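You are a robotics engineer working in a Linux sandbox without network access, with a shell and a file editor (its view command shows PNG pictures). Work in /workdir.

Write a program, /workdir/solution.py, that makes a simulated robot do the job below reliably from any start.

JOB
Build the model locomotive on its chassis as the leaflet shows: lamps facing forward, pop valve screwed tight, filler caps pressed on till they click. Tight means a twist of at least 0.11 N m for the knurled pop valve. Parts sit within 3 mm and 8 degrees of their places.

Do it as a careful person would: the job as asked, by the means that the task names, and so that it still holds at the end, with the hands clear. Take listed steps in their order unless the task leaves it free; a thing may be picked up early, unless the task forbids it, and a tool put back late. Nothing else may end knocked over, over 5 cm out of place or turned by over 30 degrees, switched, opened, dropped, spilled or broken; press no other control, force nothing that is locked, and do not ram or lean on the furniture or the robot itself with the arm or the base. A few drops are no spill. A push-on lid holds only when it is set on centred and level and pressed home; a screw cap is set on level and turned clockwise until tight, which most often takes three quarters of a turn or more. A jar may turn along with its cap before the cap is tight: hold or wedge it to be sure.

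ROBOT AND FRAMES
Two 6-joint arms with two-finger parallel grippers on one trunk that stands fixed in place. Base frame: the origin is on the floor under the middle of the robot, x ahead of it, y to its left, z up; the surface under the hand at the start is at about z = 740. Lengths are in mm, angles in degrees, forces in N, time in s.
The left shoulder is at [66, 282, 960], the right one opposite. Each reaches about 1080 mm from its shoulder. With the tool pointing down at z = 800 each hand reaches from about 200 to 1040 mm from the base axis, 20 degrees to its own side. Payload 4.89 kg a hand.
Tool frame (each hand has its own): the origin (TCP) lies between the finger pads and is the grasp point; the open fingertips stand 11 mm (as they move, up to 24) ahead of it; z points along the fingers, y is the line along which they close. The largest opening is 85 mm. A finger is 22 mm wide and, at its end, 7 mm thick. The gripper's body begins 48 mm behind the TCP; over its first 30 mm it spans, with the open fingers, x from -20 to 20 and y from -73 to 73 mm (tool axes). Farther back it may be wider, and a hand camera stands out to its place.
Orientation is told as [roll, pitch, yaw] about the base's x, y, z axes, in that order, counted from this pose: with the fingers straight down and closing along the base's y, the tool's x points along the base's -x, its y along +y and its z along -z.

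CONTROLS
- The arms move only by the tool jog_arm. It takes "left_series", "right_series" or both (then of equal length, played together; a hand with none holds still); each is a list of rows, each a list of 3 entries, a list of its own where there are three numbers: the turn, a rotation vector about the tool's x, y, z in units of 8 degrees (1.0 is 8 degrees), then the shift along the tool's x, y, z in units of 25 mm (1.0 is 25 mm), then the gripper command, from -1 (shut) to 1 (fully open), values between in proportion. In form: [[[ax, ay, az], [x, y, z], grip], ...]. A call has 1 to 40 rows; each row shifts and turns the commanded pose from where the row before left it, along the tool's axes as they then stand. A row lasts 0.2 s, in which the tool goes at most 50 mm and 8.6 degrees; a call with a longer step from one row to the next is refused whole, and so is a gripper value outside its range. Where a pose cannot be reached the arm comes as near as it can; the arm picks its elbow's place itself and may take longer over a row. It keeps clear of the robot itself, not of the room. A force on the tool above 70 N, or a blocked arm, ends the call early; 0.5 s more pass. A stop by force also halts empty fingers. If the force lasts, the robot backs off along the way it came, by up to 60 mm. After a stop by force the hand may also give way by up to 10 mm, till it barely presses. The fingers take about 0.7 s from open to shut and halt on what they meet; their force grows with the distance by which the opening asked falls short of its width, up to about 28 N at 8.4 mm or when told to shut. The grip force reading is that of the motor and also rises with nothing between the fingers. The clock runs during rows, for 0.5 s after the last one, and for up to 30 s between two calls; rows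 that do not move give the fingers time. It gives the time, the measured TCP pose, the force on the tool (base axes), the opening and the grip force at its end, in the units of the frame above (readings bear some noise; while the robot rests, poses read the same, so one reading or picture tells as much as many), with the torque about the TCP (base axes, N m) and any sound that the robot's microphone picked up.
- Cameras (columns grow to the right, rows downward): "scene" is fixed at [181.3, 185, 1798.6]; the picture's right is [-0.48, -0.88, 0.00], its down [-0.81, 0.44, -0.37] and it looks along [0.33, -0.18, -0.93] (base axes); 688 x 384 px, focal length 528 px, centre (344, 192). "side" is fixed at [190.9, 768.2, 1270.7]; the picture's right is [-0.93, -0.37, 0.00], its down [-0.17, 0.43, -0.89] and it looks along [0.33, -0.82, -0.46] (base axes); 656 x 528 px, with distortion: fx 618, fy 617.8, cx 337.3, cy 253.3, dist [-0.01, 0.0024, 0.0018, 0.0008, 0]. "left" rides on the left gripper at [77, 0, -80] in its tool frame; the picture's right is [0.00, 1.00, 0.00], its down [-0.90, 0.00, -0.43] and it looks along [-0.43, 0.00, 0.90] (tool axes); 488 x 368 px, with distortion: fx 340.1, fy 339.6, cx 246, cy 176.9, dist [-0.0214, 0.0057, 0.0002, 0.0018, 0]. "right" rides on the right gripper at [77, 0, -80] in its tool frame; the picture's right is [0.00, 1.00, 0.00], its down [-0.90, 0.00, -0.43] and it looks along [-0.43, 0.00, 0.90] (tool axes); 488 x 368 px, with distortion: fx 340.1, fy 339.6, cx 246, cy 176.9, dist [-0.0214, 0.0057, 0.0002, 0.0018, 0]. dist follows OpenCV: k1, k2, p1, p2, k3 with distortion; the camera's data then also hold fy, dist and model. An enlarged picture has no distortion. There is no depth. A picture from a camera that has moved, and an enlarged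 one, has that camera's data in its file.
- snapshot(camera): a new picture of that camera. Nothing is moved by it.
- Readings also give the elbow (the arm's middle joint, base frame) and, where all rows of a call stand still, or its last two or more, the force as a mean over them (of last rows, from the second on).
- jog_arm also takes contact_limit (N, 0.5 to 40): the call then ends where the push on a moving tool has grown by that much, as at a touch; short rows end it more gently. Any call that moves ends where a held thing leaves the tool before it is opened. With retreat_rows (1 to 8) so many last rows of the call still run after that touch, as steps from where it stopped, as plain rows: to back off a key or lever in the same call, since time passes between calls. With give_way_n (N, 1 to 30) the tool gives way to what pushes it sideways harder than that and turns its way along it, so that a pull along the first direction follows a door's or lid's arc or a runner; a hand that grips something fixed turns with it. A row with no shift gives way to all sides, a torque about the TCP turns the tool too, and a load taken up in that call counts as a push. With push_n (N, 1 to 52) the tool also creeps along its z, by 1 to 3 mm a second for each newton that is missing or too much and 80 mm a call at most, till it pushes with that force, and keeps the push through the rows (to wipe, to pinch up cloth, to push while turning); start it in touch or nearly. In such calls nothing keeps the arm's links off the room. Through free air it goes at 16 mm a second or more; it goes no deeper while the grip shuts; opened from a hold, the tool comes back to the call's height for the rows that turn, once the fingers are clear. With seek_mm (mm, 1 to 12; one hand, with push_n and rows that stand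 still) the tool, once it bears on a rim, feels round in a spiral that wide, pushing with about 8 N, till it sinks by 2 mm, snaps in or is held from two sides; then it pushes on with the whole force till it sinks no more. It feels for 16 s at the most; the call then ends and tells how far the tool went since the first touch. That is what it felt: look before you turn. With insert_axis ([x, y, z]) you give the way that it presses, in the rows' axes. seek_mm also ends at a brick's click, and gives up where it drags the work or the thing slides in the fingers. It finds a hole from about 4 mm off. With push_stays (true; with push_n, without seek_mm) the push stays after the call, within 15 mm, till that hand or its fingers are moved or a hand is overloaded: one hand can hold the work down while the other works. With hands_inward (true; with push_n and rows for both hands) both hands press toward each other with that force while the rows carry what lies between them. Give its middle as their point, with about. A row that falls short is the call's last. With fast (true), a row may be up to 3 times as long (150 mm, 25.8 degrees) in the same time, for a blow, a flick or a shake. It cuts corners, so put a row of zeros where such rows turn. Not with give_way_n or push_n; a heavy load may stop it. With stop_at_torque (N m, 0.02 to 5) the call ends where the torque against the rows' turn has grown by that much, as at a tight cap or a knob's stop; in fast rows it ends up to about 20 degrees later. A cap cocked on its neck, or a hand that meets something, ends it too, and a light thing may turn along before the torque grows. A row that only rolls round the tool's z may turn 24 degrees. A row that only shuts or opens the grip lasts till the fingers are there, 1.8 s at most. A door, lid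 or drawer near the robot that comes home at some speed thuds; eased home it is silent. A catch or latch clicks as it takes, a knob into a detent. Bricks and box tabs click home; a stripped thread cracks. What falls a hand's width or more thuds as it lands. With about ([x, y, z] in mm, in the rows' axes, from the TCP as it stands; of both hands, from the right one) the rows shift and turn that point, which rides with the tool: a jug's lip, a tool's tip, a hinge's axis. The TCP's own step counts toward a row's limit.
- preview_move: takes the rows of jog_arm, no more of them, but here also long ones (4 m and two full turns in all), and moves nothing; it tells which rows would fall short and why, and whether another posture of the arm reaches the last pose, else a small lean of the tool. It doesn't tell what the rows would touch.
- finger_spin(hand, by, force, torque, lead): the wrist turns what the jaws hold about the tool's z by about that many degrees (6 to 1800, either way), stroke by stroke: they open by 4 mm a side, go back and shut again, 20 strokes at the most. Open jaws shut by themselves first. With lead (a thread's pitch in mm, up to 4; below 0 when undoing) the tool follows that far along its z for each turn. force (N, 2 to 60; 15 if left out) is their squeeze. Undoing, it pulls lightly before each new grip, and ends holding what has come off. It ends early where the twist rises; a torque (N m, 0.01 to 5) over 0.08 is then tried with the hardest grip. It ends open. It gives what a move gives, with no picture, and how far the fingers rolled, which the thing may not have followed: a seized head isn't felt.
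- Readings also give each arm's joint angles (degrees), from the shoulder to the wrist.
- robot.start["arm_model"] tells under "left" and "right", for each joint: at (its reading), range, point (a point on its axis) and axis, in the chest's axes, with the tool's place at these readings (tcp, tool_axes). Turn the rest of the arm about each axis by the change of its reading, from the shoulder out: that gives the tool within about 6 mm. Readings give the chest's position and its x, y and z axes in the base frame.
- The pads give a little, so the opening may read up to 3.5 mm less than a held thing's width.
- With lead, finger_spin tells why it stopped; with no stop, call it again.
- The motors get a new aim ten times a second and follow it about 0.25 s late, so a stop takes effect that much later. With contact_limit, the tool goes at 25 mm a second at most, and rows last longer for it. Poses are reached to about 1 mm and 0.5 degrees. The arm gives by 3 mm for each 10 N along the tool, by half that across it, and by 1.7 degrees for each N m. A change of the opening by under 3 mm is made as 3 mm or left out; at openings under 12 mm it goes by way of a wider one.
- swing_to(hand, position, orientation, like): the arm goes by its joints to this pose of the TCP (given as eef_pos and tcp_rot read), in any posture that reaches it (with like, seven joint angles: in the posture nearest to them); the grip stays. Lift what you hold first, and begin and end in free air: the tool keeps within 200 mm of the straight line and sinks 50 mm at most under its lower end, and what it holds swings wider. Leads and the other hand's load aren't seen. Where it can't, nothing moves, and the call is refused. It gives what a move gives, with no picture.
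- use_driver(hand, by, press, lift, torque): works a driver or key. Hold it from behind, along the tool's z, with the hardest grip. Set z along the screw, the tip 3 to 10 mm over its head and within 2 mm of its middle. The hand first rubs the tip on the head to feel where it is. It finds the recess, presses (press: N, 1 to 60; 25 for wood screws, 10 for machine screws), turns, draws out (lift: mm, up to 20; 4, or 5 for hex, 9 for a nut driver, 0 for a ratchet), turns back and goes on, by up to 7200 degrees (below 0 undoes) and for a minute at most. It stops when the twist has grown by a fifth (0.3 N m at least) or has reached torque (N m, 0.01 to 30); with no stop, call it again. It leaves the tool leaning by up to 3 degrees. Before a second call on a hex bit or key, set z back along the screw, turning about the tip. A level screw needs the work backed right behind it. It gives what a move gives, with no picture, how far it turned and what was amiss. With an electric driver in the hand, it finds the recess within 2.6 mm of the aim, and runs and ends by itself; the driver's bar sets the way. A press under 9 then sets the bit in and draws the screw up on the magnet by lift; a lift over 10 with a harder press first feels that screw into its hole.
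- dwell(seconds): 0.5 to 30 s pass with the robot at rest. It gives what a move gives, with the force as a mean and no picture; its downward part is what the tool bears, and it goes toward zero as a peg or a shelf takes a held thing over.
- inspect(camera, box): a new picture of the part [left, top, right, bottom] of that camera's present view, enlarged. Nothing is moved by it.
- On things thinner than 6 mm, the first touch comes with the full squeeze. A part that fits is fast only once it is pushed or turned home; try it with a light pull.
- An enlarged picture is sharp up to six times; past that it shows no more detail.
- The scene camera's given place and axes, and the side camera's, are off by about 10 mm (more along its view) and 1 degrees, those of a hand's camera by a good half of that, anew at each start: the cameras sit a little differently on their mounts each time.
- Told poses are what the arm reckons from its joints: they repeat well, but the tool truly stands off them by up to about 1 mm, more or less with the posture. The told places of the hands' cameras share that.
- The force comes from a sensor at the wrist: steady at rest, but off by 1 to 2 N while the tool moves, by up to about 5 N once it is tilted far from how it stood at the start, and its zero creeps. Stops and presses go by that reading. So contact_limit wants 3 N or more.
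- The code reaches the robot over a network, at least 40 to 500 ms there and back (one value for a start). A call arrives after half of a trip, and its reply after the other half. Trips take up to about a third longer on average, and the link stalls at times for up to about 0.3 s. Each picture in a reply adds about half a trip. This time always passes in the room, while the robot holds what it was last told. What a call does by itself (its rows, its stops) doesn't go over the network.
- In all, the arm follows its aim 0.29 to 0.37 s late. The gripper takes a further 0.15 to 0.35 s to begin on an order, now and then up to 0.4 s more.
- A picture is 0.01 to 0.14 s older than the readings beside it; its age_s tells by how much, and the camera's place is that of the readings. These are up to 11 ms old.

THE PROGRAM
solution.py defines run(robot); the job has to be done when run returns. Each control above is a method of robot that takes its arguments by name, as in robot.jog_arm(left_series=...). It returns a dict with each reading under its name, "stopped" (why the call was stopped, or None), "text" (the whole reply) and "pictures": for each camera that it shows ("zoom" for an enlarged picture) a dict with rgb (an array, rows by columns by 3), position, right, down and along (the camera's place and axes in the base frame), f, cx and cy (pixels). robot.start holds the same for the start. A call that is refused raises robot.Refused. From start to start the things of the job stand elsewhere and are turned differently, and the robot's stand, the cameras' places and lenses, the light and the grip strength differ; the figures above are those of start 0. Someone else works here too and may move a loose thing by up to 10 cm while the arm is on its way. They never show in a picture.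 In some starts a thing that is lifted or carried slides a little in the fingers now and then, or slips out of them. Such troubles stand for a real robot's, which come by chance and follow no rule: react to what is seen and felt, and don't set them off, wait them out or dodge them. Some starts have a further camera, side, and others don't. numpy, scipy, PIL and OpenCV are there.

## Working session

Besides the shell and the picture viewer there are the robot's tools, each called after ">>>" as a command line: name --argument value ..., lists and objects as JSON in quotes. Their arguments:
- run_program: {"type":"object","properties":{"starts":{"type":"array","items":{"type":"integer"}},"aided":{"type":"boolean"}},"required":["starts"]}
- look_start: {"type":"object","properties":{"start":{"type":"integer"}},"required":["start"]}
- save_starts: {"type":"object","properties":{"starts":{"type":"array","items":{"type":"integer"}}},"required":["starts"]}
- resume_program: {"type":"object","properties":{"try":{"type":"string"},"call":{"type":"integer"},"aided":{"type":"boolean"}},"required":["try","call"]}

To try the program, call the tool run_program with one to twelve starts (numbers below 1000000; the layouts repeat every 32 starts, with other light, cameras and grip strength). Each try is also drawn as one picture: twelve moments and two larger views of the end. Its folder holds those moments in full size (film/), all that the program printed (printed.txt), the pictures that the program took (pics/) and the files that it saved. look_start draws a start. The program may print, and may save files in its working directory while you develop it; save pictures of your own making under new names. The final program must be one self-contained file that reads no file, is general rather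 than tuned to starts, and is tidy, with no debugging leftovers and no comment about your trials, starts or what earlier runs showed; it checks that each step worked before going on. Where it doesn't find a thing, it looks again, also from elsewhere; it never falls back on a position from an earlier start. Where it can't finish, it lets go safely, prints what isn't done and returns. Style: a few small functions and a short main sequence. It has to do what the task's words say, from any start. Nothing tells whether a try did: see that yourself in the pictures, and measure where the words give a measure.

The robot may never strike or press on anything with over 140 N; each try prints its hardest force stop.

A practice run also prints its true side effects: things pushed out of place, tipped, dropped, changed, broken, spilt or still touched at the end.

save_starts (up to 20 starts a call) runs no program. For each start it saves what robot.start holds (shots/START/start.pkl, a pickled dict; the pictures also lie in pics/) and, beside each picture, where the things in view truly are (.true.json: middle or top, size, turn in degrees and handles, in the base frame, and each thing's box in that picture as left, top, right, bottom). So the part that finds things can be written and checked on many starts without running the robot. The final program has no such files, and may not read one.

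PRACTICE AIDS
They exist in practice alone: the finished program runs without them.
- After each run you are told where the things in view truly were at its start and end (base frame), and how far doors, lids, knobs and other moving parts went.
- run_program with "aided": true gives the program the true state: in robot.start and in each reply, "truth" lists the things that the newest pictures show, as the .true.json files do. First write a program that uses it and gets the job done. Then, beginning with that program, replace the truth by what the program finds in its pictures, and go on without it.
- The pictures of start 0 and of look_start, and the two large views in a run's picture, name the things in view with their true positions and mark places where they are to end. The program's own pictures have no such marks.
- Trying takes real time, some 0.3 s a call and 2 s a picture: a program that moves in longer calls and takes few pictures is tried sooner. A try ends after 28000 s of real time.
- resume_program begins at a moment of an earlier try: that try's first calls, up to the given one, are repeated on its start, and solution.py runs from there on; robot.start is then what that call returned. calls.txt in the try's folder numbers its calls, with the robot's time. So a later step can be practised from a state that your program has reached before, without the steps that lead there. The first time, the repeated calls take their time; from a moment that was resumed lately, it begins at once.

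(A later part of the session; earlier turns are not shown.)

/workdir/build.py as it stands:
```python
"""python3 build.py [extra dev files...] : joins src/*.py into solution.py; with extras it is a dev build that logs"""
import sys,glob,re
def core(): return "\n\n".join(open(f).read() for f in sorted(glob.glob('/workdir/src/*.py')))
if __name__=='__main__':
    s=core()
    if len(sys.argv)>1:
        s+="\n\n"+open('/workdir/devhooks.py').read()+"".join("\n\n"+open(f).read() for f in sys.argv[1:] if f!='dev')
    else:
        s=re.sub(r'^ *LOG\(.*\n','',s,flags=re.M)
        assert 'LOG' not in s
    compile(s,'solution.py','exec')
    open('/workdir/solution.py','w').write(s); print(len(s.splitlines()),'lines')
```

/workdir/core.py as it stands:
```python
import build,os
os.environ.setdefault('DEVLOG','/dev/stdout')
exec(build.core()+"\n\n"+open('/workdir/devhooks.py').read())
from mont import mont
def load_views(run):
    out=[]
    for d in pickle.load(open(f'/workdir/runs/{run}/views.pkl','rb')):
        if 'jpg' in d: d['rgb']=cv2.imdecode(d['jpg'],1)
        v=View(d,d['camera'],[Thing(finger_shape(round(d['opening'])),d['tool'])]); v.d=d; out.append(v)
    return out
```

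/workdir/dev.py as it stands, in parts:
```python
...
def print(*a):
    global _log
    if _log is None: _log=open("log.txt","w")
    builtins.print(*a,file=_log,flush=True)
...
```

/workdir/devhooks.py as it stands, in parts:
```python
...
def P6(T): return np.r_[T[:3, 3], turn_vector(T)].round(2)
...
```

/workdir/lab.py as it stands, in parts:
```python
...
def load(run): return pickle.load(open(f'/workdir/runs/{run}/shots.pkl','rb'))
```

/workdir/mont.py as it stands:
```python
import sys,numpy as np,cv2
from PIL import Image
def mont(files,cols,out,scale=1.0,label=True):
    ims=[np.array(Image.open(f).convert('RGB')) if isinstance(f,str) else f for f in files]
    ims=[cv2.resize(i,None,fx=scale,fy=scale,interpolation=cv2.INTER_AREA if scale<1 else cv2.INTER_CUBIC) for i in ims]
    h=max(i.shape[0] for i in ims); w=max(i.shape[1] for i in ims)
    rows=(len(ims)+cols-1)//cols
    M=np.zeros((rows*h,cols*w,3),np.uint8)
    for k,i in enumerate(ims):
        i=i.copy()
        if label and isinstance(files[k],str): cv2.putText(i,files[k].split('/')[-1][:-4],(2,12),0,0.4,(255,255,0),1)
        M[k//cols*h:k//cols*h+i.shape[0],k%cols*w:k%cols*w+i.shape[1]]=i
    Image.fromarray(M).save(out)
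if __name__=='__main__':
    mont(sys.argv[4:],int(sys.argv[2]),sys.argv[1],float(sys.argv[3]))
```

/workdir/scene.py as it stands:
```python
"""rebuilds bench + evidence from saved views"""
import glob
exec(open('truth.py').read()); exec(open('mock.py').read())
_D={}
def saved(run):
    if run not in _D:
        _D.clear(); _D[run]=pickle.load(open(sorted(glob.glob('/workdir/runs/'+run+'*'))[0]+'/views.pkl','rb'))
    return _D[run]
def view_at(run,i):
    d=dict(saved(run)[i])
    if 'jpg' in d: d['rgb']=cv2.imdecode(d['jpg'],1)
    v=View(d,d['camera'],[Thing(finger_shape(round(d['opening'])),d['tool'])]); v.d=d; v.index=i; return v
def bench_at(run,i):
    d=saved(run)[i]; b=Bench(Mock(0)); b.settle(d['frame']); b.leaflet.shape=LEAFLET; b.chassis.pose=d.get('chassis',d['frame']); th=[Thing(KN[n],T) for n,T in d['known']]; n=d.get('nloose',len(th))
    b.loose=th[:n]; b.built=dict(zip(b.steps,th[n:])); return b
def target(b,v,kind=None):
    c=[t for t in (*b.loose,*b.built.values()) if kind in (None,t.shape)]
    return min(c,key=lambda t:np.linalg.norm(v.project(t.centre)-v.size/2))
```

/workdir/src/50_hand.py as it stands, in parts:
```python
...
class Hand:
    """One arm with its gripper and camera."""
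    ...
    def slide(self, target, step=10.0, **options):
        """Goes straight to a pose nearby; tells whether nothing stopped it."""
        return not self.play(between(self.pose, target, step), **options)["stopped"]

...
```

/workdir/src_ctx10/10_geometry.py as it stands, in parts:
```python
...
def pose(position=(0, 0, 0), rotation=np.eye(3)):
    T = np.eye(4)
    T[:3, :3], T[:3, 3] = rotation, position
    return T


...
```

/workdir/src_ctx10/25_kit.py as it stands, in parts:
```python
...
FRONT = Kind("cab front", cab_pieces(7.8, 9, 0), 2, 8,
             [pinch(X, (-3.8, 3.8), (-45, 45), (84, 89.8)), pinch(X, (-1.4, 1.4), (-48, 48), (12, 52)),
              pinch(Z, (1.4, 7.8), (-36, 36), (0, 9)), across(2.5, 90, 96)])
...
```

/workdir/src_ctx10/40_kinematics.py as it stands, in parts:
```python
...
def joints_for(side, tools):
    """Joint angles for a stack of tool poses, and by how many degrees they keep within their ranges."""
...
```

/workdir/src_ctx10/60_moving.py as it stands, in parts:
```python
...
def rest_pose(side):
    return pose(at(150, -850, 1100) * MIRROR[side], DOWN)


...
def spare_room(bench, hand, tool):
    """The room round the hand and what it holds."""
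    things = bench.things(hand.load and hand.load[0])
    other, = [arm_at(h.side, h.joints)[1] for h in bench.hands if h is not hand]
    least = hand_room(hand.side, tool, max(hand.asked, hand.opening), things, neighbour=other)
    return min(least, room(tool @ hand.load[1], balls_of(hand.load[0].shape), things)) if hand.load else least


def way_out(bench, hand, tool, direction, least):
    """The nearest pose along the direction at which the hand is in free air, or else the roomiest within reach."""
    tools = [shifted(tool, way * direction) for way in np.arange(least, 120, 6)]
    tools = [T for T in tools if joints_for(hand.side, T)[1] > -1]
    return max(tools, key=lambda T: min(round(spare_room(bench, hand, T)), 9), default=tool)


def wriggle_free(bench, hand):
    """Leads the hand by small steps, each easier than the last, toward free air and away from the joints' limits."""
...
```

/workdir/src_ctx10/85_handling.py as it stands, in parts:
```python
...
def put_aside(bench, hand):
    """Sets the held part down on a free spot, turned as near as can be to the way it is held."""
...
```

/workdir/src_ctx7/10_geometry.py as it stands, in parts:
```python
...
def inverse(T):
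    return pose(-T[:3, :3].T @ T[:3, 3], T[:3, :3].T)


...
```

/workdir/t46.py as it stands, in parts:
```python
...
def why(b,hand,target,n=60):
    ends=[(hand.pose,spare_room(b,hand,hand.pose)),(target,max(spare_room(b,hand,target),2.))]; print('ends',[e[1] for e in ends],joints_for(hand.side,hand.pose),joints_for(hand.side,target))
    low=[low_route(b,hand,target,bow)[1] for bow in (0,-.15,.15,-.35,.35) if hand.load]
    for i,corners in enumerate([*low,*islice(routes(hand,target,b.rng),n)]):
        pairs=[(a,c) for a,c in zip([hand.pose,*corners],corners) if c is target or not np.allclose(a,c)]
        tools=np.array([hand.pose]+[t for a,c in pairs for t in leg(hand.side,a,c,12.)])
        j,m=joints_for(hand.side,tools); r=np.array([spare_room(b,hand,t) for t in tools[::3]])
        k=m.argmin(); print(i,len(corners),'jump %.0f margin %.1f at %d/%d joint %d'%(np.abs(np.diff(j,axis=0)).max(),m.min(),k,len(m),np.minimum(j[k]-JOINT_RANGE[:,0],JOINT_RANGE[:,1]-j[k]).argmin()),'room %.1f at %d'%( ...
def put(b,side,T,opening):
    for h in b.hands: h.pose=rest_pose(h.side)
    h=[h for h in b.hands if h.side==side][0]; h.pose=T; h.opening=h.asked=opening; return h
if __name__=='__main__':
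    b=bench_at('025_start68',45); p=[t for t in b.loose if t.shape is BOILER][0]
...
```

```bash
cd /workdir; cat src/70_looking.py; cat src/40_kinematics.py
```

```text
# ---------------------------------------------------------------- looking

PATCH = Shape(box(MAT, (-60, 60), (-50, 50), (0, 2)))
STATIONS = [(90, -150), (70, 90), (350, 110), (370, -140)]       # on the hand's half of the table
DECK_HEIGHT = 740 - TABLE_TOP


def viewpoints(hand, target, distances, leans):
    """Tool poses that aim the camera at the target, the directions that it is seen from, and the effort of each."""
    heading, lean, spin, distance = grid(range(0, 360, 30), leans, range(0, 360, 40), distances).T
    axes = Rotation.from_euler("ZYZ", np.c_[heading, 180 - lean, spin], degrees=True).as_matrix()
    tools = poses(target - distance[:, None] * axes[:, :, 2], axes) @ inverse(hand.mount)
    joints, margins = joints_for(hand.side, tools)
    tilts = angle_between(tools[:, :3, 2], -Z)
    effort = np.abs(joints - hand.joints).max(1) / 120 + (tilts / 60) ** 2 + (distance - min(distances)) / 150
    usable = (margins > 3) & (tilts < 65)
    return tools[usable], -axes[usable, :, 2], effort[usable]


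def aim(bench, hand, thing, views, distances, leans, face=None):
    """Goes to where the thing is in plain sight: from another side than in the earlier views, or facing a side of it."""
    tools, sides, cost = viewpoints(hand, thing.centre, distances, leans)
    points = apply(thing.pose, thing.shape.cloud[::len(thing.shape.cloud) // 40])
    others, things = bench.things(thing), bench.things()
    for side in np.unique(sides.round(3), axis=0):
        cost[sides @ side > 0.999] += 4 * hidden(thing.centre + distances[0] * side, points, others, 3.0).mean()
    for view in views:
        cost += 3 * np.clip(1 - angle_between(sides, view.eye - thing.centre) / 55, 0, 1)
    if face is not None:
        cost += angle_between(sides, face) / 15
    for tool in islice((tool for tool in tools[np.argsort(cost)] if hand_room(hand.side, tool, OPEN, things) >= 12), 12):
        route = find_route(bench, hand, tool)
        if route:
            return follow(hand, route)
    raise Setback("no place to look from")


def next_view(bench, hand, thing, views, distances=(175, 220, 280), leans=(12, 30, 48), face=None):
    aim(bench, hand, thing, views, distances, leans, face)
    return hand.view(apply(thing.pose, thing.shape.hull))


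def overlook(bench, hand, spot, earlier=(), face=None):
    """Pictures of the surroundings of a spot on the table."""
    aim(bench, hand, Thing(PATCH, pose(spot)), earlier, (380, 440, 520), (8, 22, 36), face)
    return hand.quarters()


def call_up(bench, hand):
    """Gives the hand the room to itself and opens its fingers, which would block its camera's view."""
    make_way_for(bench, hand)
    if hand.asked < OPEN:
        ready_fingers(bench, hand, OPEN)
    return hand


def hand_for(bench, spot):
    """The hand that looks after this part of the table; near the middle, the one that is already at work."""
    x = apply(inverse(bench.frame), spot)[0]
    return call_up(bench, max(bench.hands, key=lambda hand: MIRROR[hand.side][1] * x - 280 * is_parked(hand)))


def chassis_in(view, guess):
    """The chassis's pose in a picture, and how well the picture bears it out."""
    fits = [fit_edges(CHASSIS, T, [view], reaches=(6, 6, 4, 2.5, 1.5, 1, 0.6, 0.5), prior=leeway(20, 5))
            for T in (guess, spot_chassis(view, guess[2, 3])[0]) if angle_between(T[:3, 0], guess[:3, 0]) < 20]
    return max(((T, edge_support(CHASSIS, T, [view])[0]) for T in fits), key=lambda fit: fit[1])


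def calibrate(bench, hand):
    """Finds how the hand's camera sits on its mount by looking at the chassis from several sides.

    Returns the chassis's pose as this hand sees it."""
    views, traced, guess = [], [], bench.chassis.pose
    for distances, leans in 2 * [((300,), (12,)), ((230,), (42,)), ((300,), (42,)), ((190,), (12, 30)),
                                 ((230,), (42,)), ((360,), (30,))]:
        aim(bench, hand, Thing(CHASSIS, guess), views, distances, leans)
        views.append(hand.view(apply(guess, CHASSIS.hull * 1.1)))
        T, support = chassis_in(views[-1], guess)
        LOG("  chassis", support, P6(inverse(guess) @ T))
        if support > 0.4:
            edges = visible_edges(CHASSIS, T, views[-1], [])
            guess = guess if traced else pose(T[:3, 3], aligning(T[:3, 2], Z) @ T[:3, :3])
            traced.append((views[-1], edges[:, :3], *trace_edges(views[-1], T, edges, 0.5)[:3]))
        if len(traced) == 6:
            break
    if len(traced) < 4:
        raise Setback("the chassis is not where it seemed to be")

    def chassis_at(x):
        return nudged(guess, np.r_[x[6:9], 0, 0, x[9]], guess[:3, 3])

    def misses(x):
        found = []
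        for view, points, steps, normals, trust in traced:
            undone = view.camera @ inverse(nudged(pose(), x[:6], O)) @ inverse(view.camera)
            pixels = view.middle + (view.project(apply(undone @ chassis_at(x), points)) - view.middle) * (1 + x[10] / 100)
            found.append(trust * np.sum((pixels - steps) * normals, 1))
        return np.concatenate(found)

    x = least_squares(misses, least_squares(misses, np.zeros(11), loss="soft_l1").x, loss="cauchy", f_scale=0.5).x
    hand.lens_error, hand.zoom_error = hand.lens_error @ nudged(pose(), x[:6], O), hand.zoom_error * (1 + x[10] / 100)
    hand.cast = Evidence(traced[0][0], bench.things()).cast
    LOG("calibration", hand.side, x.round(2), np.median(np.abs(misses(x))), P6(chassis_at(x)))
    return chassis_at(x)


def get_bearings(bench):
    """Finds the chassis, and the table with it, and tunes both hands to agree on where it is."""
    pictures, (right, left) = bench.robot.start["pictures"], bench.hands
    for _ in range(3):
        found = [spot_chassis(View(picture, told_pose(picture)), DECK_HEIGHT) for picture in pictures.values()]
        facing_robot = [(T, clarity) for T, clarity in found if T[:2, 1] @ T[:2, 3] > 0 and clarity > 0.5]
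        LOG("spotted", [(P6(T), round(c, 2)) for T, c in found])
        try:
            if facing_robot:
                bench.settle(max(facing_robot, key=lambda fit: fit[1])[0])
                bench.settle(calibrate(bench, call_up(bench, right)))
                left.bias = left.bias + (bench.frame - calibrate(bench, call_up(bench, left)))[:3, 3]
                return
        except Setback as setback:
            print(f"Looking again: {setback}.")
        for hand in bench.hands:
            park(bench, hand)
        pictures = {name: bench.robot.snapshot(camera=name)["pictures"][name] for name in pictures}
    raise DeadEnd("the chassis was not found")
# ---------------------------------------------------------------- the robot's body
# The left arm is the mirror image of the right one.

SHOULDER = at(60, -420, 960)
UPPER_ARM, FOREARM, SIDESTEP, WRIST, HAND = 425.0, 392.0, 134.0, 100.0, 242.0
JOINT_RANGE = np.array([[-120, 120], [-45, 108], [14, 156], [-40, 250], [22, 158], [-168, 168]])
MIRROR = {"right": np.ones(3), "left": np.array([1.0, -1.0, 1.0])}
CAMERA_MOUNT = pose(at(76.87, 0, -80.07), turn(Y, -25.455) @ turn(Z, 90))
OPEN = 85.0
EXTRA_ROOM = np.array([0, 0, 1, 1] * 2 + [1.2, 1.2] + [3] * 4)       # wanted round each of the hand's boxes


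def joints_for(side, tools):
    """Joint angles for a stack of tool poses, and by how many degrees they keep within their ranges."""
    x, z, position = (tools[..., :3, k] * MIRROR[side] for k in (0, 2, 3))
    wrist = position - HAND * z - SHOULDER
    span = np.maximum(np.hypot(wrist[..., 0], wrist[..., 1]), SIDESTEP)
    swing = np.arctan2(wrist[..., 1], wrist[..., 0]) - np.arcsin(SIDESTEP / span)
    ahead = np.stack([np.cos(swing), np.sin(swing), 0 * swing], -1)
    across = np.cross(Z, ahead)
    link = unit(np.cross(z, across))
    out, up = np.sum((wrist - WRIST * link) * ahead, -1), (wrist - WRIST * link)[..., 2]
    elbow = np.arccos(np.clip((out ** 2 + up ** 2 - UPPER_ARM ** 2 - FOREARM ** 2) / (2 * UPPER_ARM * FOREARM), -1, 1))
    lift = np.arctan2(out, up) - np.arctan2(FOREARM * np.sin(elbow), UPPER_ARM + FOREARM * np.cos(elbow))
    pitch = np.arctan2(link[..., 2], np.sum(link * ahead, -1))
    bend = np.arccos(np.clip(np.sum(z * across, -1), -1, 1))
    roll = np.arctan2(-np.sum(x * np.cross(z, link), -1), -np.sum(x * link, -1))
    joints = np.degrees(np.stack([swing, lift, elbow, lift + elbow + pitch, bend, roll], -1))
    return joints, np.minimum(joints - JOINT_RANGE[:, 0], JOINT_RANGE[:, 1] - joints).min(-1)


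def arm_at(side, joints):
    """The tool's pose at these joint angles, and balls (centre, radius) that fill the arm from its foot on."""
    swing, lift, elbow, wrist, bend, roll = np.radians(joints)
    ahead = at(np.cos(swing), np.sin(swing))
    across = np.cross(Z, ahead)
    upper, fore, link = (np.sin(a) * ahead + np.cos(a) * Z
                         for a in (lift, lift + elbow, lift + elbow - wrist + np.pi / 2))
    z = np.sin(bend) * np.cross(across, link) + np.cos(bend) * across
    x = -np.cos(roll) * link - np.sin(roll) * np.cross(z, link)
    end = SHOULDER + UPPER_ARM * upper + FOREARM * fore
    cuff = end + SIDESTEP * across + WRIST * link
    balls = [(SHOULDER + way * Z, 65) for way in (-120, -60, 0, 30)]
    balls += [(SHOULDER + 138 * across + way * upper, 62) for way in np.linspace(0, UPPER_ARM, 8)]
    balls += [(end + 7 * across - way * fore, 50) for way in np.linspace(FOREARM, 0, 9)]
    balls += [(end - 15 * across, 48), (end + 70 * across, 45), (cuff - (WRIST + 15) * link, 48), (cuff - 55 * link, 45)]
    balls += [(cuff + way * z, 45) for way in (-20, 20, 60, 100)]
    x, z, position = (v * MIRROR[side] for v in (x, z, cuff + HAND * z))
    return (pose(position, np.c_[x, np.cross(z, x), z]),
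            np.array([np.r_[centre * MIRROR[side], radius] for centre, radius in balls]))


def tip_reach(opening):
    """How far the fingertips stand ahead of the tool's origin."""
    return np.sqrt(57.15 ** 2 - (opening / 2 - 5.7) ** 2) - 33.0


def finger_boxes(opening):
    """Pads, their backs and the knuckles as spans along the tool's axes."""
    inner, tip = opening / 2, tip_reach(opening)
    one = [((-11, 11), (inner, inner + 7.5), (tip - 37.5, tip)),
           ((-8, 8), (inner + 7.5, inner + 14.5), (tip - 37.5, tip - 6.5)),
           ((-15, 15), (inner + 2, inner + 20), (tip - 43, tip - 37.5)),
           ((-19.5, 19.5), (inner, inner + 36), (tip - 60, tip - 43))]
    return one + [(x, (-y[1], -y[0]), z) for x, y, z in one]


def hand_boxes(opening):
    elbows = max(69, opening / 2 + 36)
    return finger_boxes(opening) + [
        ((-19.5, 19.5), (-opening / 2 - 48, opening / 2 + 48) if opening < 42 else (-elbows, elbows), (-56, -50)),
        ((-20, 20), (-elbows, elbows), (-98, -56)), ((-38, 38), (-38, 38), (-160, -98)),
        ((-54, -29), (-19, 19), (-122, -84)), ((64, 90), (-16, 16), (-117, -84)), ((38, 100), (-16, 16), (-125, -100))]


@lru_cache(maxsize=None)
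def finger_shape(opening):
    return Shape([piece for spans in finger_boxes(opening) for piece in box(MOTLEY, *spans)])


@lru_cache(maxsize=None)
def hand_balls(opening):
    """Points on the hand's surface, each with the extra room that it wants round it."""
    found = []
    for spans, extra in zip(hand_boxes(opening), EXTRA_ROOM):
        points = grid(*[np.linspace(a, b, int((b - a) / (8 if extra else 3)) + 2) for a, b in spans])
        outer = np.any(np.isclose(points[:, :, None], np.array(spans)), axis=(1, 2))
        found.append(np.c_[points[outer], np.full(outer.sum(), extra)])
    return np.vstack(found)
```

```bash
cd /workdir; export OMP_NUM_THREADS=1 OPENBLAS_NUM_THREADS=1 DEVLOG=/tmp/x.log; python3 build.py dev >/dev/null; cat > t52.py <<'E'
exec(open('t46.py').read().replace("__name__=='__main__'","0"))
R='031_start77'; b=bench_at(R,154); d=saved(R)[154]
print([t.shape.name for t in b.loose],[t.shape.name for t in b.built.values()])
h=put(b,'left',d['tool'],85); print(P6(h.pose),P6(b.frame))
why(b,h,rest_pose('left'),46)
E
python3 t52.py; sed -n 626,628p runs/031_start77/calls.txt | cut -c1-200
```

```text
['cab roof', 'buffer', 'buffer', 'lamp', 'lamp', 'cab front'] ['side tank', 'side tank', 'filler cap', 'filler cap', 'boiler', 'smokebox', 'chimney', 'dome', 'pop valve', 'smokebox door', 'gas tank', 'coal bunker']
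[ 724.69  127.93  932.21 -122.86  -88.87   38.09] [680.56  70.93 820.77  -0.     0.   -89.99]
ends [np.float64(12.0), np.float64(12.0)] (array([ 11.69,  64.43,  19.37,  47.35,  85.9 , -97.9 ]), np.float64(5.369977390987454)) (array([-95.94,  -9.74, 105.14,  95.4 ,  90.  , -95.94]), np.float64(24.062212995929713))
0 1 jump 8 margin 5.4 at 0/80 joint 2 room -2.2 at 6
1 3 jump 16 margin -14.0 at 4/93 joint 2 room -20.0 at 3
2 3 jump 17 margin -14.0 at 4/96 joint 2 room -20.0 at 3
3 3 jump 14 margin -14.0 at 4/98 joint 2 room -20.0 at 3
4 3 jump 17 margin -14.0 at 4/103 joint 2 room -20.0 at 3
5 3 jump 14 margin -14.0 at 4/110 joint 2 room -20.0 at 3
6 3 jump 10 margin -14.0 at 4/118 joint 2 room -20.0 at 3
7 3 jump 10 margin -14.0 at 4/130 joint 2 room -20.0 at 3
8 3 jump 12 margin -14.0 at 3/92 joint 2 room -20.0 at 3
9 3 jump 15 margin -14.0 at 2/95 joint 2 room -20.0 at 3
10 3 jump 15 margin -14.0 at 2/99 joint 2 room -20.0 at 3
11 3 jump 15 margin -14.0 at 2/114 joint 2 room -20.0 at 3
12 3 jump 15 margin -14.0 at 2/111 joint 2 room -20.0 at 3
13 3 jump 15 margin -14.0 at 2/135 joint 2 room -20.0 at 3
14 4 jump 17 margin -14.0 at 4/94 joint 2 room -20.0 at 3
15 4 jump 13 margin -14.0 at 4/98 joint 2 room -20.0 at 3
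16 4 jump 12 margin -14.0 at 4/100 joint 2 room -20.0 at 3
17 4 jump 12 margin -14.0 at 4/106 joint 2 room -20.0 at 3
18 4 jump 15 margin -14.0 at 4/113 joint 2 room -20.0 at 3
19 4 jump 12 margin -14.0 at 4/124 joint 2 room -20.0 at 3
20 4 jump 19 margin -14.0 at 4/140 joint 2 room -20.0 at 3
21 4 jump 12 margin -14.0 at 3/94 joint 2 room -20.0 at 3
22 4 jump 13 margin -14.0 at 2/96 joint 2 room -20.0 at 3
23 4 jump 17 margin -14.0 at 2/100 joint 2 room -20.0 at 3
24 4 jump 15 margin -14.0 at 2/116 joint 2 room -20.0 at 3
25 4 jump 17 margin -14.0 at 2/113 joint 2 room -20.0 at 3
26 4 jump 15 margin -14.0 at 2/143 joint 2 room -20.0 at 3
27 4 jump 16 margin -14.0 at 4/121 joint 2 room -20.0 at 3
28 4 jump 10 margin -14.0 at 4/124 joint 2 room -20.0 at 3
29 4 jump 10 margin -14.0 at 4/126 joint 2 room -20.0 at 3
30 4 jump 12 margin -14.0 at 4/131 joint 2 room -20.0 at 3
31 4 jump 10 margin -14.0 at 4/138 joint 2 room -20.0 at 3
32 4 jump 11 margin -14.0 at 4/147 joint 2 room -20.0 at 3
33 4 jump 15 margin -14.0 at 4/161 joint 2 room -20.0 at 3
34 4 jump 13 margin -14.0 at 3/117 joint 2 room -20.0 at 3
35 4 jump 13 margin -14.0 at 2/120 joint 2 room -20.0 at 3
36 4 jump 12 margin -14.0 at 2/122 joint 2 room -20.0 at 3
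37 4 jump 13 margin -14.0 at 2/139 joint 2 room -20.0 at 3
38 4 jump 11 margin -14.0 at 2/133 joint 2 room -20.0 at 3
39 4 jump 17 margin -14.0 at 2/161 joint 2 room -20.0 at 3
40 5 jump 6 margin -8.0 at 5/111 joint 2 room -20.0 at 6
41 5 jump 10 margin -14.0 at 3/102 joint 2 room -20.0 at 3
42 5 jump 10 margin -14.0 at 3/100 joint 2 room -20.0 at 3
43 5 jump 8 margin -14.0 at 3/100 joint 2 room -20.0 at 3
44 5 jump 10 margin -14.0 at 3/99 joint 2 room -20.0 at 3
45 5 jump 19 margin -14.0 at 11/97 joint 2 room -20.0 at 6
626 1217.0 s inspect
627 1233.1 s jog_arm
628 1233.4 s preview_move
```

```bash
cd /workdir; export OMP_NUM_THREADS=1 OPENBLAS_NUM_THREADS=1 DEVLOG=/tmp/x.log; W=220 ./L 031_start78 | grep -n -B22 -A12 "no free way" | head -60; grep -n "Not set" runs/031_start78/printed.txt | head
```

```text
3:Not set down yet: no free way for the hand.
4:Not set down yet: no free way for the hand.
5:Not set down yet: no free way for the hand.
6:Not set down yet: no free way for the hand.
```

```bash
cd /workdir; cat src/80_gripping.py
```

```text
# ---------------------------------------------------------------- choosing grips

USUAL_GAP, NARROW_GAP = 3.0, 1.4        # room at each side of a part between the opened fingers
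LEAST_ROOM = 0.7
AWKWARD = 3.6                           # the cost from which a plan is worth some effort to avoid


@dataclass
class Grips:
    tools: np.ndarray       # poses in the part's frame
    widths: np.ndarray
    holds: np.ndarray       # costs for how badly each holds
    levers: np.ndarray      # the part's weight twists it out of the fingers where this, taken level, reaches 1

    def __getitem__(self, picks):
        return Grips(*(column[picks] for column in vars(self).values()))

    def strains(self, places):
        """For each grip and each pose of the part, costs for the tool's lean and the twist in the fingers."""
        ups = np.einsum("ni,gij->gnj", places[:, 2, :3], self.tools[:, :3, :3])
        leans, twists = angle_between(ups, -Z), np.linalg.norm(np.cross(self.levers[:, None], ups), axis=2)
        return np.where((leans < 95) & (twists < 1), (leans / 55) ** 2 + 4 * twists ** 2, np.inf)


def pinch_grips(kind, axis, spans, frame, axes):
    """The columns of the grips for one pinch and one orientation of the tool."""
    low, high = np.array(spans, float).T
    width, middle = (high - low) @ axis, (high + low) / 2
    patch = grid(*[[middle[k]] if axis[k] else spaced(*spans[k], max(0.5, (high - low)[k] / 30)) for k in range(3)])
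    x, _, z = ((patch - middle) @ axes).T
    aside, tip = grid((x.max() + 7) * np.linspace(-1, 1, 9),
                      z.min() + np.array([2.5, 4, 5.5, 7, 9, 11, 13.5, 16, 19, 23, 28, 34])).T
    bites = np.minimum(10.5 - np.abs(x - aside[:, None]), tip[:, None] - z) * (tip[:, None] - z < 37)
    shares = (bites > 0.3) / np.maximum((bites > 0.3).sum(1, keepdims=True), 1)
    means = shares @ patch
    spreads = np.sqrt(np.maximum(shares @ np.sum(patch ** 2, 1) - np.sum(means ** 2, 1), 0))
    levers = apply(inverse(frame), kind.balance) - means
    costs = (3 / (spreads + 1) + (4 + kind.weight) / (np.maximum(bites.max(1), 0) + 0.5) + np.abs(shares @ x - aside) / 20
             + np.linalg.norm(levers[:, :2], axis=1) / 50)
    wide = (apply(inverse(frame), kind.cloud) - middle) @ axes
    wide = wide[np.abs(np.abs(wide[:, 1]) - width / 2 - 9.5) < 9]
    blocked = ((np.abs(wide[:, 0] - aside[:, None]) < 11) & (wide[:, 2] < tip[:, None])).any(1)
    good = (costs < 3.2) & ~blocked
    tools = frame @ poses(middle + np.c_[aside, 0 * tip, tip - tip_reach(width)] @ axes.T, [axes] * len(tip))
    levers = levers @ axes * (kind.weight / 30 / (spreads + 1))[:, None]
    return tools[good], np.full(good.sum(), width), costs[good], levers[good]


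def grips_from(kind, pinches):
    found = []
    for axis, spans, frame in pinches:
        angles = [0] if axis is Z and len(kind.twins) == ROUND else [*range(0, 360, 15), 170, 175, 185, 190]
        for angle, sign in grid(angles, (1, -1) if axis is Z or len(kind.twins) == 1 else (1,)):
            z = turn(axis, angle) @ (X if axis is Z else Z)
            found.append(pinch_grips(kind, axis, spans, frame, np.c_[np.cross(sign * axis, z), sign * axis, z]))
    return Grips(*map(np.concatenate, zip(*found)))


@lru_cache(maxsize=None)
def grips_for(kind):
    return grips_from(kind, kind.pinches)


def rough_grips(part):
    """Grips across a small part's whole outline as it lies; it may turn between the fingers as they close."""
    kind, pinches = part.shape, []
    for yaw in range(0, 180, 15):
        frame = pose(kind.balance, level(part)[:3, :3].T @ turn(Z, yaw))
        ways = apply(inverse(frame), kind.hull)[:, 1]
        pinches.append(pinch(Y, (-4, 4), (ways.min(), ways.max()), (-3, 3), frame=frame))
    return grips_from(kind, pinches)


@dataclass
class Plan:
    hand: Hand
    grip: np.ndarray        # the tool in the part's frame
    width: float
    opening: float          # of the fingers on their way to the part
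    start: np.ndarray       # the part where it is taken
    end: np.ndarray         # the part where it is let go
    way: np.ndarray         # the direction that it comes from to get there
    cost: float
    slack: float = 4.0      # how much farther than planned the fingers may close


def opened(width, gap=USUAL_GAP):
    return min(width + 2 * gap, OPEN)


def tightness(gap):
    return np.where(gap > LEAST_ROOM, 1.6 / np.clip(gap, LEAST_ROOM, 4) - 0.4, np.inf)


def first_costs(hand, grips, places, gap, way, things):
    """For each grip and place: costs for the posture and for repeating a failure, and for crowded fingertips."""
    costs = grips.strains(places)
    tight, (g, n) = np.full(costs.shape, np.inf), np.nonzero(np.isfinite(costs))
    tools = places[n] @ grips.tools[g]
    margins = np.min([joints_for(hand.side, pose(offset) @ tools)[1] for offset in (O, 45 * way + 20 * Z)], axis=0)
    beyond = np.maximum(tools[:, 1, 3] * MIRROR[hand.side][1], 0)
    repeats = sum(np.exp(-np.sum(((tools - tried)[:, :3] / [0.6, 0.6, 0.6, 25]) ** 2, (1, 2))) for tried in hand.tried)
    costs[g, n] += 3 / np.maximum(margins, 1.5) + beyond / 300 + 0.7 * repeats
    g, n, tools, least = (column[margins > 1.5] for column in (g, n, tools, np.full(len(g), 4.0)))
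    for x, sign, out in grid((-11, 11), (-1, 1), (0, gap + 7.5)) if len(g) else ():
        corners = np.c_[x + 0 * least, sign * (grips.widths[g] / 2 + out), tip_reach(grips.widths[g]), 1 + 0 * least]
        least = np.minimum(least, gaps(pose(), np.einsum("nij,nj->ni", tools, corners) * [1, 1, 1, 0], things, 4.0))
    tight[g, n] = tightness(least)
    return costs, tight


def working_room(side, tool, width, gap, direction, things):
    """The least room that the hand has while its fingers work at this pose, and on its way there."""
    least, wide = 4.0, opened(width, gap)
    for way, opening in ((0, wide), (0, width), (10, wide), (25, wide), (50, wide)):
        if least > LEAST_ROOM:
            least = hand_room(side, shifted(tool, way * direction), opening, things, least)
    return least


def plan_grip(hand, part, grips, gap, ends, way, things):
    """The best of the grips that takes the part as it lies and lets it go at one of the end poses, or None.

    Costs start out as hopeful guesses, which are put right one by one for whichever grip is in the lead."""
    places, spaces, ways = [level(part) @ part.shape.twins, np.array(ends)], (gap, USUAL_GAP), (Z, way)
    grips = grips[np.isfinite(grips.strains(places[1])).any(1)]
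    grips = grips[np.isfinite(sum(first_costs(hand, grips, places[0], gap, Z, things))).any(1)]
    costs, tight = zip(*[first_costs(hand, grips, places[k], spaces[k], ways[k], things) for k in (0, 1)])
    checked, doubts = [np.zeros(cost.shape, bool) for cost in costs], [np.zeros(cost.shape) for cost in costs]
    best, holds = [(cost + more).min(1) for cost, more in zip(costs, tight)], grips.holds + (USUAL_GAP - gap) / 2
    for _ in range(1500):
        totals = holds + best[0] + best[1]
        if np.isinf(totals).all():
            break
        g = totals.argmin()
        grip, width = grips.tools[g], grips.widths[g]
        picks = [(costs[k][g] + tight[k][g] + doubts[k][g]).argmin() for k in (0, 1)]
        unchecked = [k for k in (0, 1) if not checked[k][g, picks[k]]]
        if unchecked:
            k = unchecked[0]
            pick, tool = picks[k], places[k][picks[k]] @ grip
            least = working_room(hand.side, tool, width, spaces[k], way if k else -tool[:3, 2], things)
            alike = (np.abs(grips.tools - grip)[:, :3, :3].max((1, 2)) < 1e-6) & (grips.widths == width)
            doubts[k][alike & ~checked[k][:, pick], pick] += 0.15 * min(tightness(least) - tight[k][g, pick], 2.0)
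            tight[k][g, pick], doubts[k][g, pick], checked[k][g, pick] = tightness(least), 0, True
            tight[k][alike & (np.linalg.norm((grips.tools - grip)[:, :3, 3], axis=1) < -least), pick] = np.inf
            best[k][alike] = (costs[k][alike] + tight[k][alike] + doubts[k][alike]).min(1)
        elif room(grip, hand_balls(round(width) + 2), [Thing(part.shape, pose())]) > 0.3:
            return Plan(hand, grip, width, opened(width, gap), places[0][picks[0]], places[1][picks[1]], way, totals[g])
        else:
            holds[g] = np.inf
    return None


def level(part):
    """The part's pose; a round part's is rolled about its axis until its y is level."""
    if len(part.shape.twins) < ROUND:
        return part.pose
    z = part.pose[:3, 2]
    y = unit(np.cross(Z, z) + 1e-6 * Y)
    return pose(part.pose[:3, 3], np.c_[np.cross(y, z), y, z])


def best_plan(bench, part, grips, ends, way=Z, foreseen=()):
    plans, things = [], [*bench.things(part), *foreseen]
    for gap in (USUAL_GAP, NARROW_GAP):
        if all(plan.cost > AWKWARD for plan in plans):
            plans += filter(None, [plan_grip(hand, part, grips, gap, ends, way, things) for hand in bench.hands])
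    return min(plans, key=lambda plan: plan.cost + 0.3 * is_parked(plan.hand), default=None)


def will_be_shut_in(bench, part):
    """Whether the model will be in the way of taking the part when its turn comes."""
    last = max(k for k, step in enumerate(bench.steps) if step.kind is part.shape)
    model = [Thing(step.kind, bench.seat(step)) for step in bench.steps[:last]]
    ends = level(part) @ part.shape.twins
    now, later = (best_plan(bench, part, grips_for(part.shape), ends, Z, foreseen) for foreseen in ([], model))
    LOG(*["  shut in?", part.shape.name, now and now.cost, later and later.cost] * int(not later or not now or later.cost > now.cost + 0.3))
    return now and (not later or later.cost > now.cost + 1.2)


# ---------------------------------------------------------------- turning parts over

def grounded(kind, T):
    return shifted(T, -apply(T, kind.hull)[:, 2].min() * Z)


def ground_costs(kind, T):
    """For each grip, the cost of holding the part at this pose over bare level ground."""
    grips, places = grips_for(kind), T @ kind.twins
    costs = grips.strains(places)
    for width in np.unique(grips.widths):
        spans, these = np.array(hand_boxes(width) + hand_boxes(opened(width))), grips.widths == width
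        ups = np.einsum("ni,gij->gnj", places[:, 2], grips.tools[these])
        lows = ups[..., :3] @ spans.mean(2).T - np.abs(ups[..., :3]) @ np.ptp(spans, axis=2).T / 2
        costs[these] += tightness(ups[..., 3] + (lows - np.tile(EXTRA_ROOM, 2)).min(2) - 0.2)
    return costs.min(1)


def releases(kind, rest):
    """Poses, a little raised or tilted at most, from which a part drops into this rest, each with a cost for the drop."""
    found = [(shifted(rest, drop * Z), drop / 5) for drop in (0, 3, 6)]
    for axis in (Y, -Y) if len(kind.twins) == ROUND else (Y, -Y, X, -X):
        tilted = [grounded(kind, pose(O, turn(axis, angle)) @ rest) for angle in range(0, 90, 10)]
        heights = np.array([apply(T, kind.balance)[2] for T in tilted])
        if heights[2] < heights[0] - 1:
            return []                   # it would not stay standing
        found += [(tilted[k], 0.8 + (heights[k] - heights[0]) / 20) for k in (2, 4, 6) if all(np.diff(heights[:k + 3]) > 0)]
    return found


@lru_cache(maxsize=None)
def ways_to_set_down(kind):
    """For each rest: the cost of getting the part ready from there, and its releases with each grip's cost for them."""
    holds, up = grips_for(kind).holds, X if kind in (DOOR, BUFFER) else Z
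    ways = [[(T, drop + ground_costs(kind, T)) for T, drop in releases(kind, rest)] for rest in kind.rests]
    takings = np.array([holds + ground_costs(kind, rest) for rest in kind.rests])
    left = np.where(kind.rests[:, 2, :3] @ up == np.max(kind.rests[:, 2, :3] @ up), 0, 30.0)
    for _ in range(3):
        onward = np.min([costs + left[k] for k, each in enumerate(ways) for _, costs in each], axis=0)
        left = np.minimum(left, 1 + (takings + onward).min(1))
    return list(zip(left, ways))


def standing_things(bench, part):
    """The other things that rise above the mat."""
    return [thing for thing in bench.things(part) if apply(thing.pose, thing.shape.hull)[:, 2].max() > bench.frame[2, 3] + MAT_TOP + 1]


def free_spot(bench, part, near):
    """A place on the mat with room all round the part, near to a point and handy to the robot."""
    spots = apply(bench.frame, grid(range(-320, 321, 20), range(-150, 61, 15), [MAT_TOP]))
    standing = standing_things(bench, part)
    clear = np.min([gaps(pose(height * Z), np.c_[spots, np.zeros(len(spots))], standing, 200.0) for height in (5, 50)], 0)
    far = np.linalg.norm(spots - near, axis=1) / 600 + ((np.linalg.norm(spots[:, :2], axis=1) - 540) / 280) ** 4
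    crowded = 60 / np.clip(clear - part.shape.radius, 5, 90) + np.maximum(part.shape.radius + 5 - clear, 0)
    return spots[np.argmin(far + crowded + bench.rng.random(len(far)) / 4)]


def is_vacant(bench, part, T):
    """Whether the part would have room at this pose on the mat."""
    return room(shifted(T, 6 * Z), balls_of(part.shape), bench.things(part)) > 4


def plan_setting_down(bench, part):
    """A move to a free spot that turns the part readier to go on, or else leaves it lying as it does, or None."""
    kind, spot = part.shape, free_spot(bench, part, part.centre)
    places = [pose(spot, turn(Z, yaw)) for yaw in bench.rng.permutation(18) * 20]
    as_it_lies = grounded(kind, pose(O, level(part)[:3, :3]) @ pose(-kind.centre))
    grips, halves = grips_for(kind), kind.twins[::max(len(kind.twins) // 2, 1)]

    def plan_for(grips, T, count):
        vacant = [place @ T for place in places if is_vacant(bench, part, place @ T)][:count]
        return best_plan(bench, part, grips, [end @ half for end in vacant for half in halves]) if vacant else None

    taking, options = grips.holds + ground_costs(kind, as_it_lies), []
    now = (kind.rests[:, None] @ kind.twins @ inverse(as_it_lies))[..., 2, 2].max(1).argmax()
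    for left, ways in ways_to_set_down(kind):
        if left < ways_to_set_down(kind)[now][0] - 0.5:
            options += sorted([(left + np.min(taking + costs), T) for T, costs in ways], key=lambda option: option[0])[:4]
    for total, T in sorted(options, key=lambda option: option[0])[:8]:
        plan = total < np.inf and plan_for(grips, T, len(places))
        LOG("  setting down", kind.name, total, T[2].round(2), plan and plan.cost)
        if plan and plan.cost < total + 2:
            return plan
    plan = plan_for(grips, as_it_lies, 3)
    LOG("  as it lies", plan and plan.cost)
    if not plan and kind.radius < OPEN / 2 - USUAL_GAP:
        plan = plan_for(rough_grips(part), as_it_lies, 3)
        LOG("  rough", plan and plan.cost)
        return plan and replace(plan, slack=plan.width - 4, cost=plan.cost + AWKWARD)
    return plan
```

```bash
cd /workdir; export OMP_NUM_THREADS=1 OPENBLAS_NUM_THREADS=1 DEVLOG=/tmp/x.log; W=200 ./L 031_start78 | grep -n -A34 "===== cab front" | sed -n 1,50p; cat runs/031_start78/printed.txt
```

```text
227:950#585 ===== cab front
228-958#591 examined cab front left 146 0.78 0.84 0.0 [-0.2 0.1 -0.7 -0.2 0. 179.8]
229-958#591 plan left cost 1.14 w 7.6 grip [0. -2.65 101.94] leans [(10.0), (10.0)]
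230-961#598 last look 147 0.8 174 [-0.09 0.03 -0.04] [0.13 0.04 0. ]
231-963#601 gripped cab front opening 8.1 of 7.6 miss [-0.32 0.12 0.36 -0.09 -0.14 0.14] F [1.1 -1. -1.6]
232-969#604 < jog_arm {} {'stopped': 'stopped in row 13 (left hand): the held thing left the tool; the commanded pose is now the measured one', 'heard': 'thud', 'stopped in row 13 (left hand)': 'the held 
233-969#604 SETBACK the cab front has left the fingers 
234:971#606 ===== cab front
235-975#613 chassis anew 148 [0.8 0.8 0.8] [0. 0.13 0. -0. -0. 0.02] [0.05 0.36 0. 0. -0. -0.11]
236-982#625 moved? lamp 0.36 11
237-985#625 survey 0.66 cab front 0.75 0.63 [-157. -3. -71. -0. 0. -180.]
238-992#631 examined cab front left 159 0.71 0.38 0.0 [-0.4 -0.3 -0.3 -0.1 0.2 -0.1]
239-992#631 plan left cost 2.15 w 5.0 grip [-0. 0. 114.31] leans [(0.0), (0.0)]
240-999#639 last look 160 0.62 179 [0.04 0. 0.03] [-0.47 0.07 -0.01]
241-1001#642 gripped cab front opening 4.8 of 5.0 miss [0.37 0.07 -0.7 0.42 0.07 -0.4 ] F [0.2 -0.8 -0.7]
242-1023#648 in hand 161 0.49 0.51 [-0.04 0.01 -1.09] [-0.19 -0.49 0.15]
243-1025#649 chassis 162 0.9 190 [0.45 -0.5 0. ] [0.55 0.72 0. 0. -0. -0.2 ]
244-1026#650 < jog_arm {'contact_limit': 5} {'stopped': 'stopped in row 11 (left hand): the held thing left the tool; the commanded pose is now the measured one', 'stopped in row 11 (left hand)': 'the hel
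245-1028#651 touch [0.39 -0.29 6.41 -0.04 -0.08 -0.17] F [0.4 -1.1 -0.1] op 0.0
246-1030#652 push [0.49 -0.09 6.21 0.06 -0.18 -0.27] F [-2.1 -1.4 8. ]
247-1048#653 < jog_arm {'push_n': 12, 'insert_axis': [-0.00, 0.00, 0.99], 'seek_mm': 4} {'the left tool went since the first touch': [3.3, -2.0, 0.2]} | the left tool went since the first touch: [3.3, -2.
248-1048#653 seek [2.19 2.81 6.31 -0.14 -0.08 -0.26] F [-3.3 0. 6.7]
249-1054#658 in hand 163 0.12 0.12 [-0.09 -0. -1.79] [-0.01 -1.22 0.05]
250-1055#659 chassis 164 0.74 191 [0.19 -0.14 0. ] [0.69 0.87 0. 0. -0. -0.24]
251-1058#661 touch [-0.15 -0.79 6.31 -0.14 0.02 -0.12] F [0.6 -0.1 -0.2] op 0.0
252-1060#662 push [0.25 -0.59 6.21 -0.04 -0.08 -0.22] F [-1.3 0. 7.4]
253-1080#663 < jog_arm {'push_n': 12, 'insert_axis': [-0.00, 0.00, 0.99], 'seek_mm': 4} {'the left tool went since the first touch': [3.2, -2.0, 0.2]} | the left tool went since the first touch: [3.2, -2.
254-1080#663 seek [1.74 2.52 6.31 -0.24 0.02 -0.22] F [-3.8 -0.2 6.5]
255-1081#664 SETBACK the cab front would not go on 
256:1171#670 ===== cab front
257-1177#677 chassis anew 165 [0.85 0.85 0.85] [-0.27 0.31 -0. 0. 0. -0.08] [0.43 1.18 0. 0. -0. -0.32]
258-1183#683 examined cab front left 168 0.71 0.51 0.0 [0.1 0.6 0. 0. -0.3 0.3]
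259-1183#683 in place? cab front [-0.19 0.62 0.03] 0.44
260-1183#683 in place? cab front [-0.19 0.62 0.03] 0.44
261-1183#683 ===== cab roof
262-1191#691 examined cab roof right 170 0.73 0.79 0.0 [0.4 0.3 0.2 -0.5 -0.4 0.2]
263-1191#691 plan right cost 1.58 w 29.6 grip [5.4 0. 29.96] leans [(8.0), (15.0)]
264-1195#696 last look 171 0.71 299 [-0.02 -0.04 0.03] [0.06 0.05 -0.02]
265-1197#699 gripped cab roof opening 30.0 of 29.6 miss [0.55 -0.05 -0.19 0.2 -0.32 0. ] F [-0.2 0.6 1. ]
266-1212#705 in hand 172 0.62 0.62 [0.13 -0. -0.02] [0.08 -0.16 0.07]
267-1212#706 chassis 173 0.82 57 [-0.26 0.14 -0. ] [0.29 0.94 0. 0. -0. -0.31]
268-1215#708 touch [-0.82 0.63 0.21 0.06 0.26 0.09] F [0. 0.8 0.4] op 30.0
269-1217#710 ===== cab roof
270-1221#717 examined cab roof right 175 0.68 0.75 0.0 [-0.6 1.1 0.1 -0.8 -0.1 0.2]
271-1221#717 in place? cab roof [-0.66 1.19 0.12] 0.79
272-1221#717 in place? cab roof [-0.66 1.19 0.12] 0.79
273-1221#717 ===== buffer
274-1229#723 examined buffer right 177 0.62 0.62 0.0 [0.3 1.1 0.5 0.3 -0. 93.9]
275-1230#723 plan right cost 3.03 w 21.8 grip [-18.41 0. 15.3 ] leans [(13.0), (30.0)]
276-1232#728 last look 178 0.72 142 [0. -0. -0.07] [0.03 -0.02 -0.01]
Setback: the cab front has left the fingers.
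Setback: the cab front would not go on.
Not set down yet: no free way for the hand.
Not set down yet: no free way for the hand.
Not set down yet: no free way for the hand.
Not set down yet: no free way for the hand.
The locomotive is built.
```

```bash
cd /workdir; export OMP_NUM_THREADS=1 OPENBLAS_NUM_THREADS=1 DEVLOG=/tmp/x.log; cat > t53.py <<'E'
exec(open('t46.py').read().replace("__name__=='__main__'","0"))
import core
R='031_start78'; b=bench_at(R,164); d=saved(R)[164]; p=[t for t in b.loose if t.shape is FRONT][0]
print([t.shape.name for t in b.loose],P6(b.frame))
h=put(b,'left',d['tool'],4.8); h.load=(p,inverse(d['tool'])@p.pose); h.width=4.8; h.asked=0
h.robot.held['left']=4.8; h.robot.T['left']=h.pose.copy(); h.bias=O
Hand.view=lambda s,p=None:None; core.check_grip=lambda b,h:None
print(P6(h.pose),spare_room(b,h,h.pose),joints_for('left',h.pose))
h.slide(way_out(b,h,h.pose,Z,0),5.); wriggle_free(b,h) ; print('after',P6(h.pose),spare_room(b,h,h.pose),joints_for('left',h.pose))
tr=core.travel
def t2(b,h,T):
    print('target',P6(T),P6(inverse(b.frame)@T@h.load[1]),spare_room(b,h,T),joints_for('left',T)); 
    try: tr(b,h,T)
    except Setback: why(b,h,T,14); raise
core.travel=t2
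try: put_aside(b,h); print('aside',P6(inverse(b.frame)@p.pose))
except Setback as e: print(e)
E
python3 t53.py
```

```text
['cab roof', 'buffer', 'lamp', 'buffer', 'lamp', 'cab front'] [480.25 -31.71 821.26  -0.    -0.   -89.87]
[ 481.66   27.58 1006.05 -126.53 -127.62   -0.09] 11.965737041728815 (array([ 29.55,  12.29,  96.57, 108.6 ,  90.13, -59.96]), np.float64(57.29422880092425))
after [ 481.66   27.58 1006.05 -126.53 -127.62   -0.09] 11.965737041728616 (array([ 29.55,  12.29,  96.57, 108.6 ,  90.13, -59.96]), np.float64(57.29422880092423))
target [ 374.97  288.48  881.64    0.35 -179.67    0.19] [-320.   -105.    -54.      0.      0.     89.87] 12.0 (array([ -0.55, -11.54, 141.58, 129.72,  89.88,  -0.32]), np.float64(14.416599392122293))
aside [-320.   -105.    -78.      0.     -0.     89.87]
```

```bash
cd /workdir; export OMP_NUM_THREADS=1 OPENBLAS_NUM_THREADS=1 DEVLOG=/tmp/x.log; sed -n 663,673p runs/031_start78/calls.txt | cut -c1-160; sed -i 's/h=put(b,.left.,d\[.tool.\],4.8)/h=put(b,"left",d["tool"],0)/; s/h.width=4.8; h.asked=0/h.width=-1; h.asked=0/; s/held\[.left.\]=4.8/held["left"]=0/' t53.py; python3 t53.py; grep -n "#66[4-9]" runs/031_start78/*.log runs/031_start78/log* 2>/dev/null | cut -c1-250 | head; ls runs/031_start78
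```

```text
663 1487.7 s jog_arm
664 1489.6 s jog_arm
665 1493.1 s jog_arm
666 1507.8 s jog_arm
667 1525.5 s jog_arm
668 1541.2 s jog_arm
669 1555.8 s jog_arm
670 1558.3 s jog_arm
671 1560.5 s jog_arm
672 1561.0 s preview_move
673 1562.8 s jog_arm
['cab roof', 'buffer', 'lamp', 'buffer', 'lamp', 'cab front'] [480.25 -31.71 821.26  -0.    -0.   -89.87]
[ 481.66   27.58 1006.05 -126.53 -127.62   -0.09] 11.965737041728815 (array([ 29.55,  12.29,  96.57, 108.6 ,  90.13, -59.96]), np.float64(57.29422880092425))
after [ 481.66   27.58 1006.05 -126.53 -127.62   -0.09] 11.965737041728616 (array([ 29.55,  12.29,  96.57, 108.6 ,  90.13, -59.96]), np.float64(57.29422880092423))
target [ 374.97  288.48  881.64    0.35 -179.67    0.19] [-320.   -105.    -54.      0.      0.     89.87] 12.0 (array([ -0.55, -11.54, 141.58, 129.72,  89.88,  -0.32]), np.float64(14.416599392122293))
aside [-320.   -105.    -78.      0.     -0.     89.87]
runs/031_start78/log.txt:273:[1081 1490 #664] SETBACK the cab front would not go on 
calls.txt
film
film.png
log.txt
pics
printed.txt
solution.py
views.pkl
```

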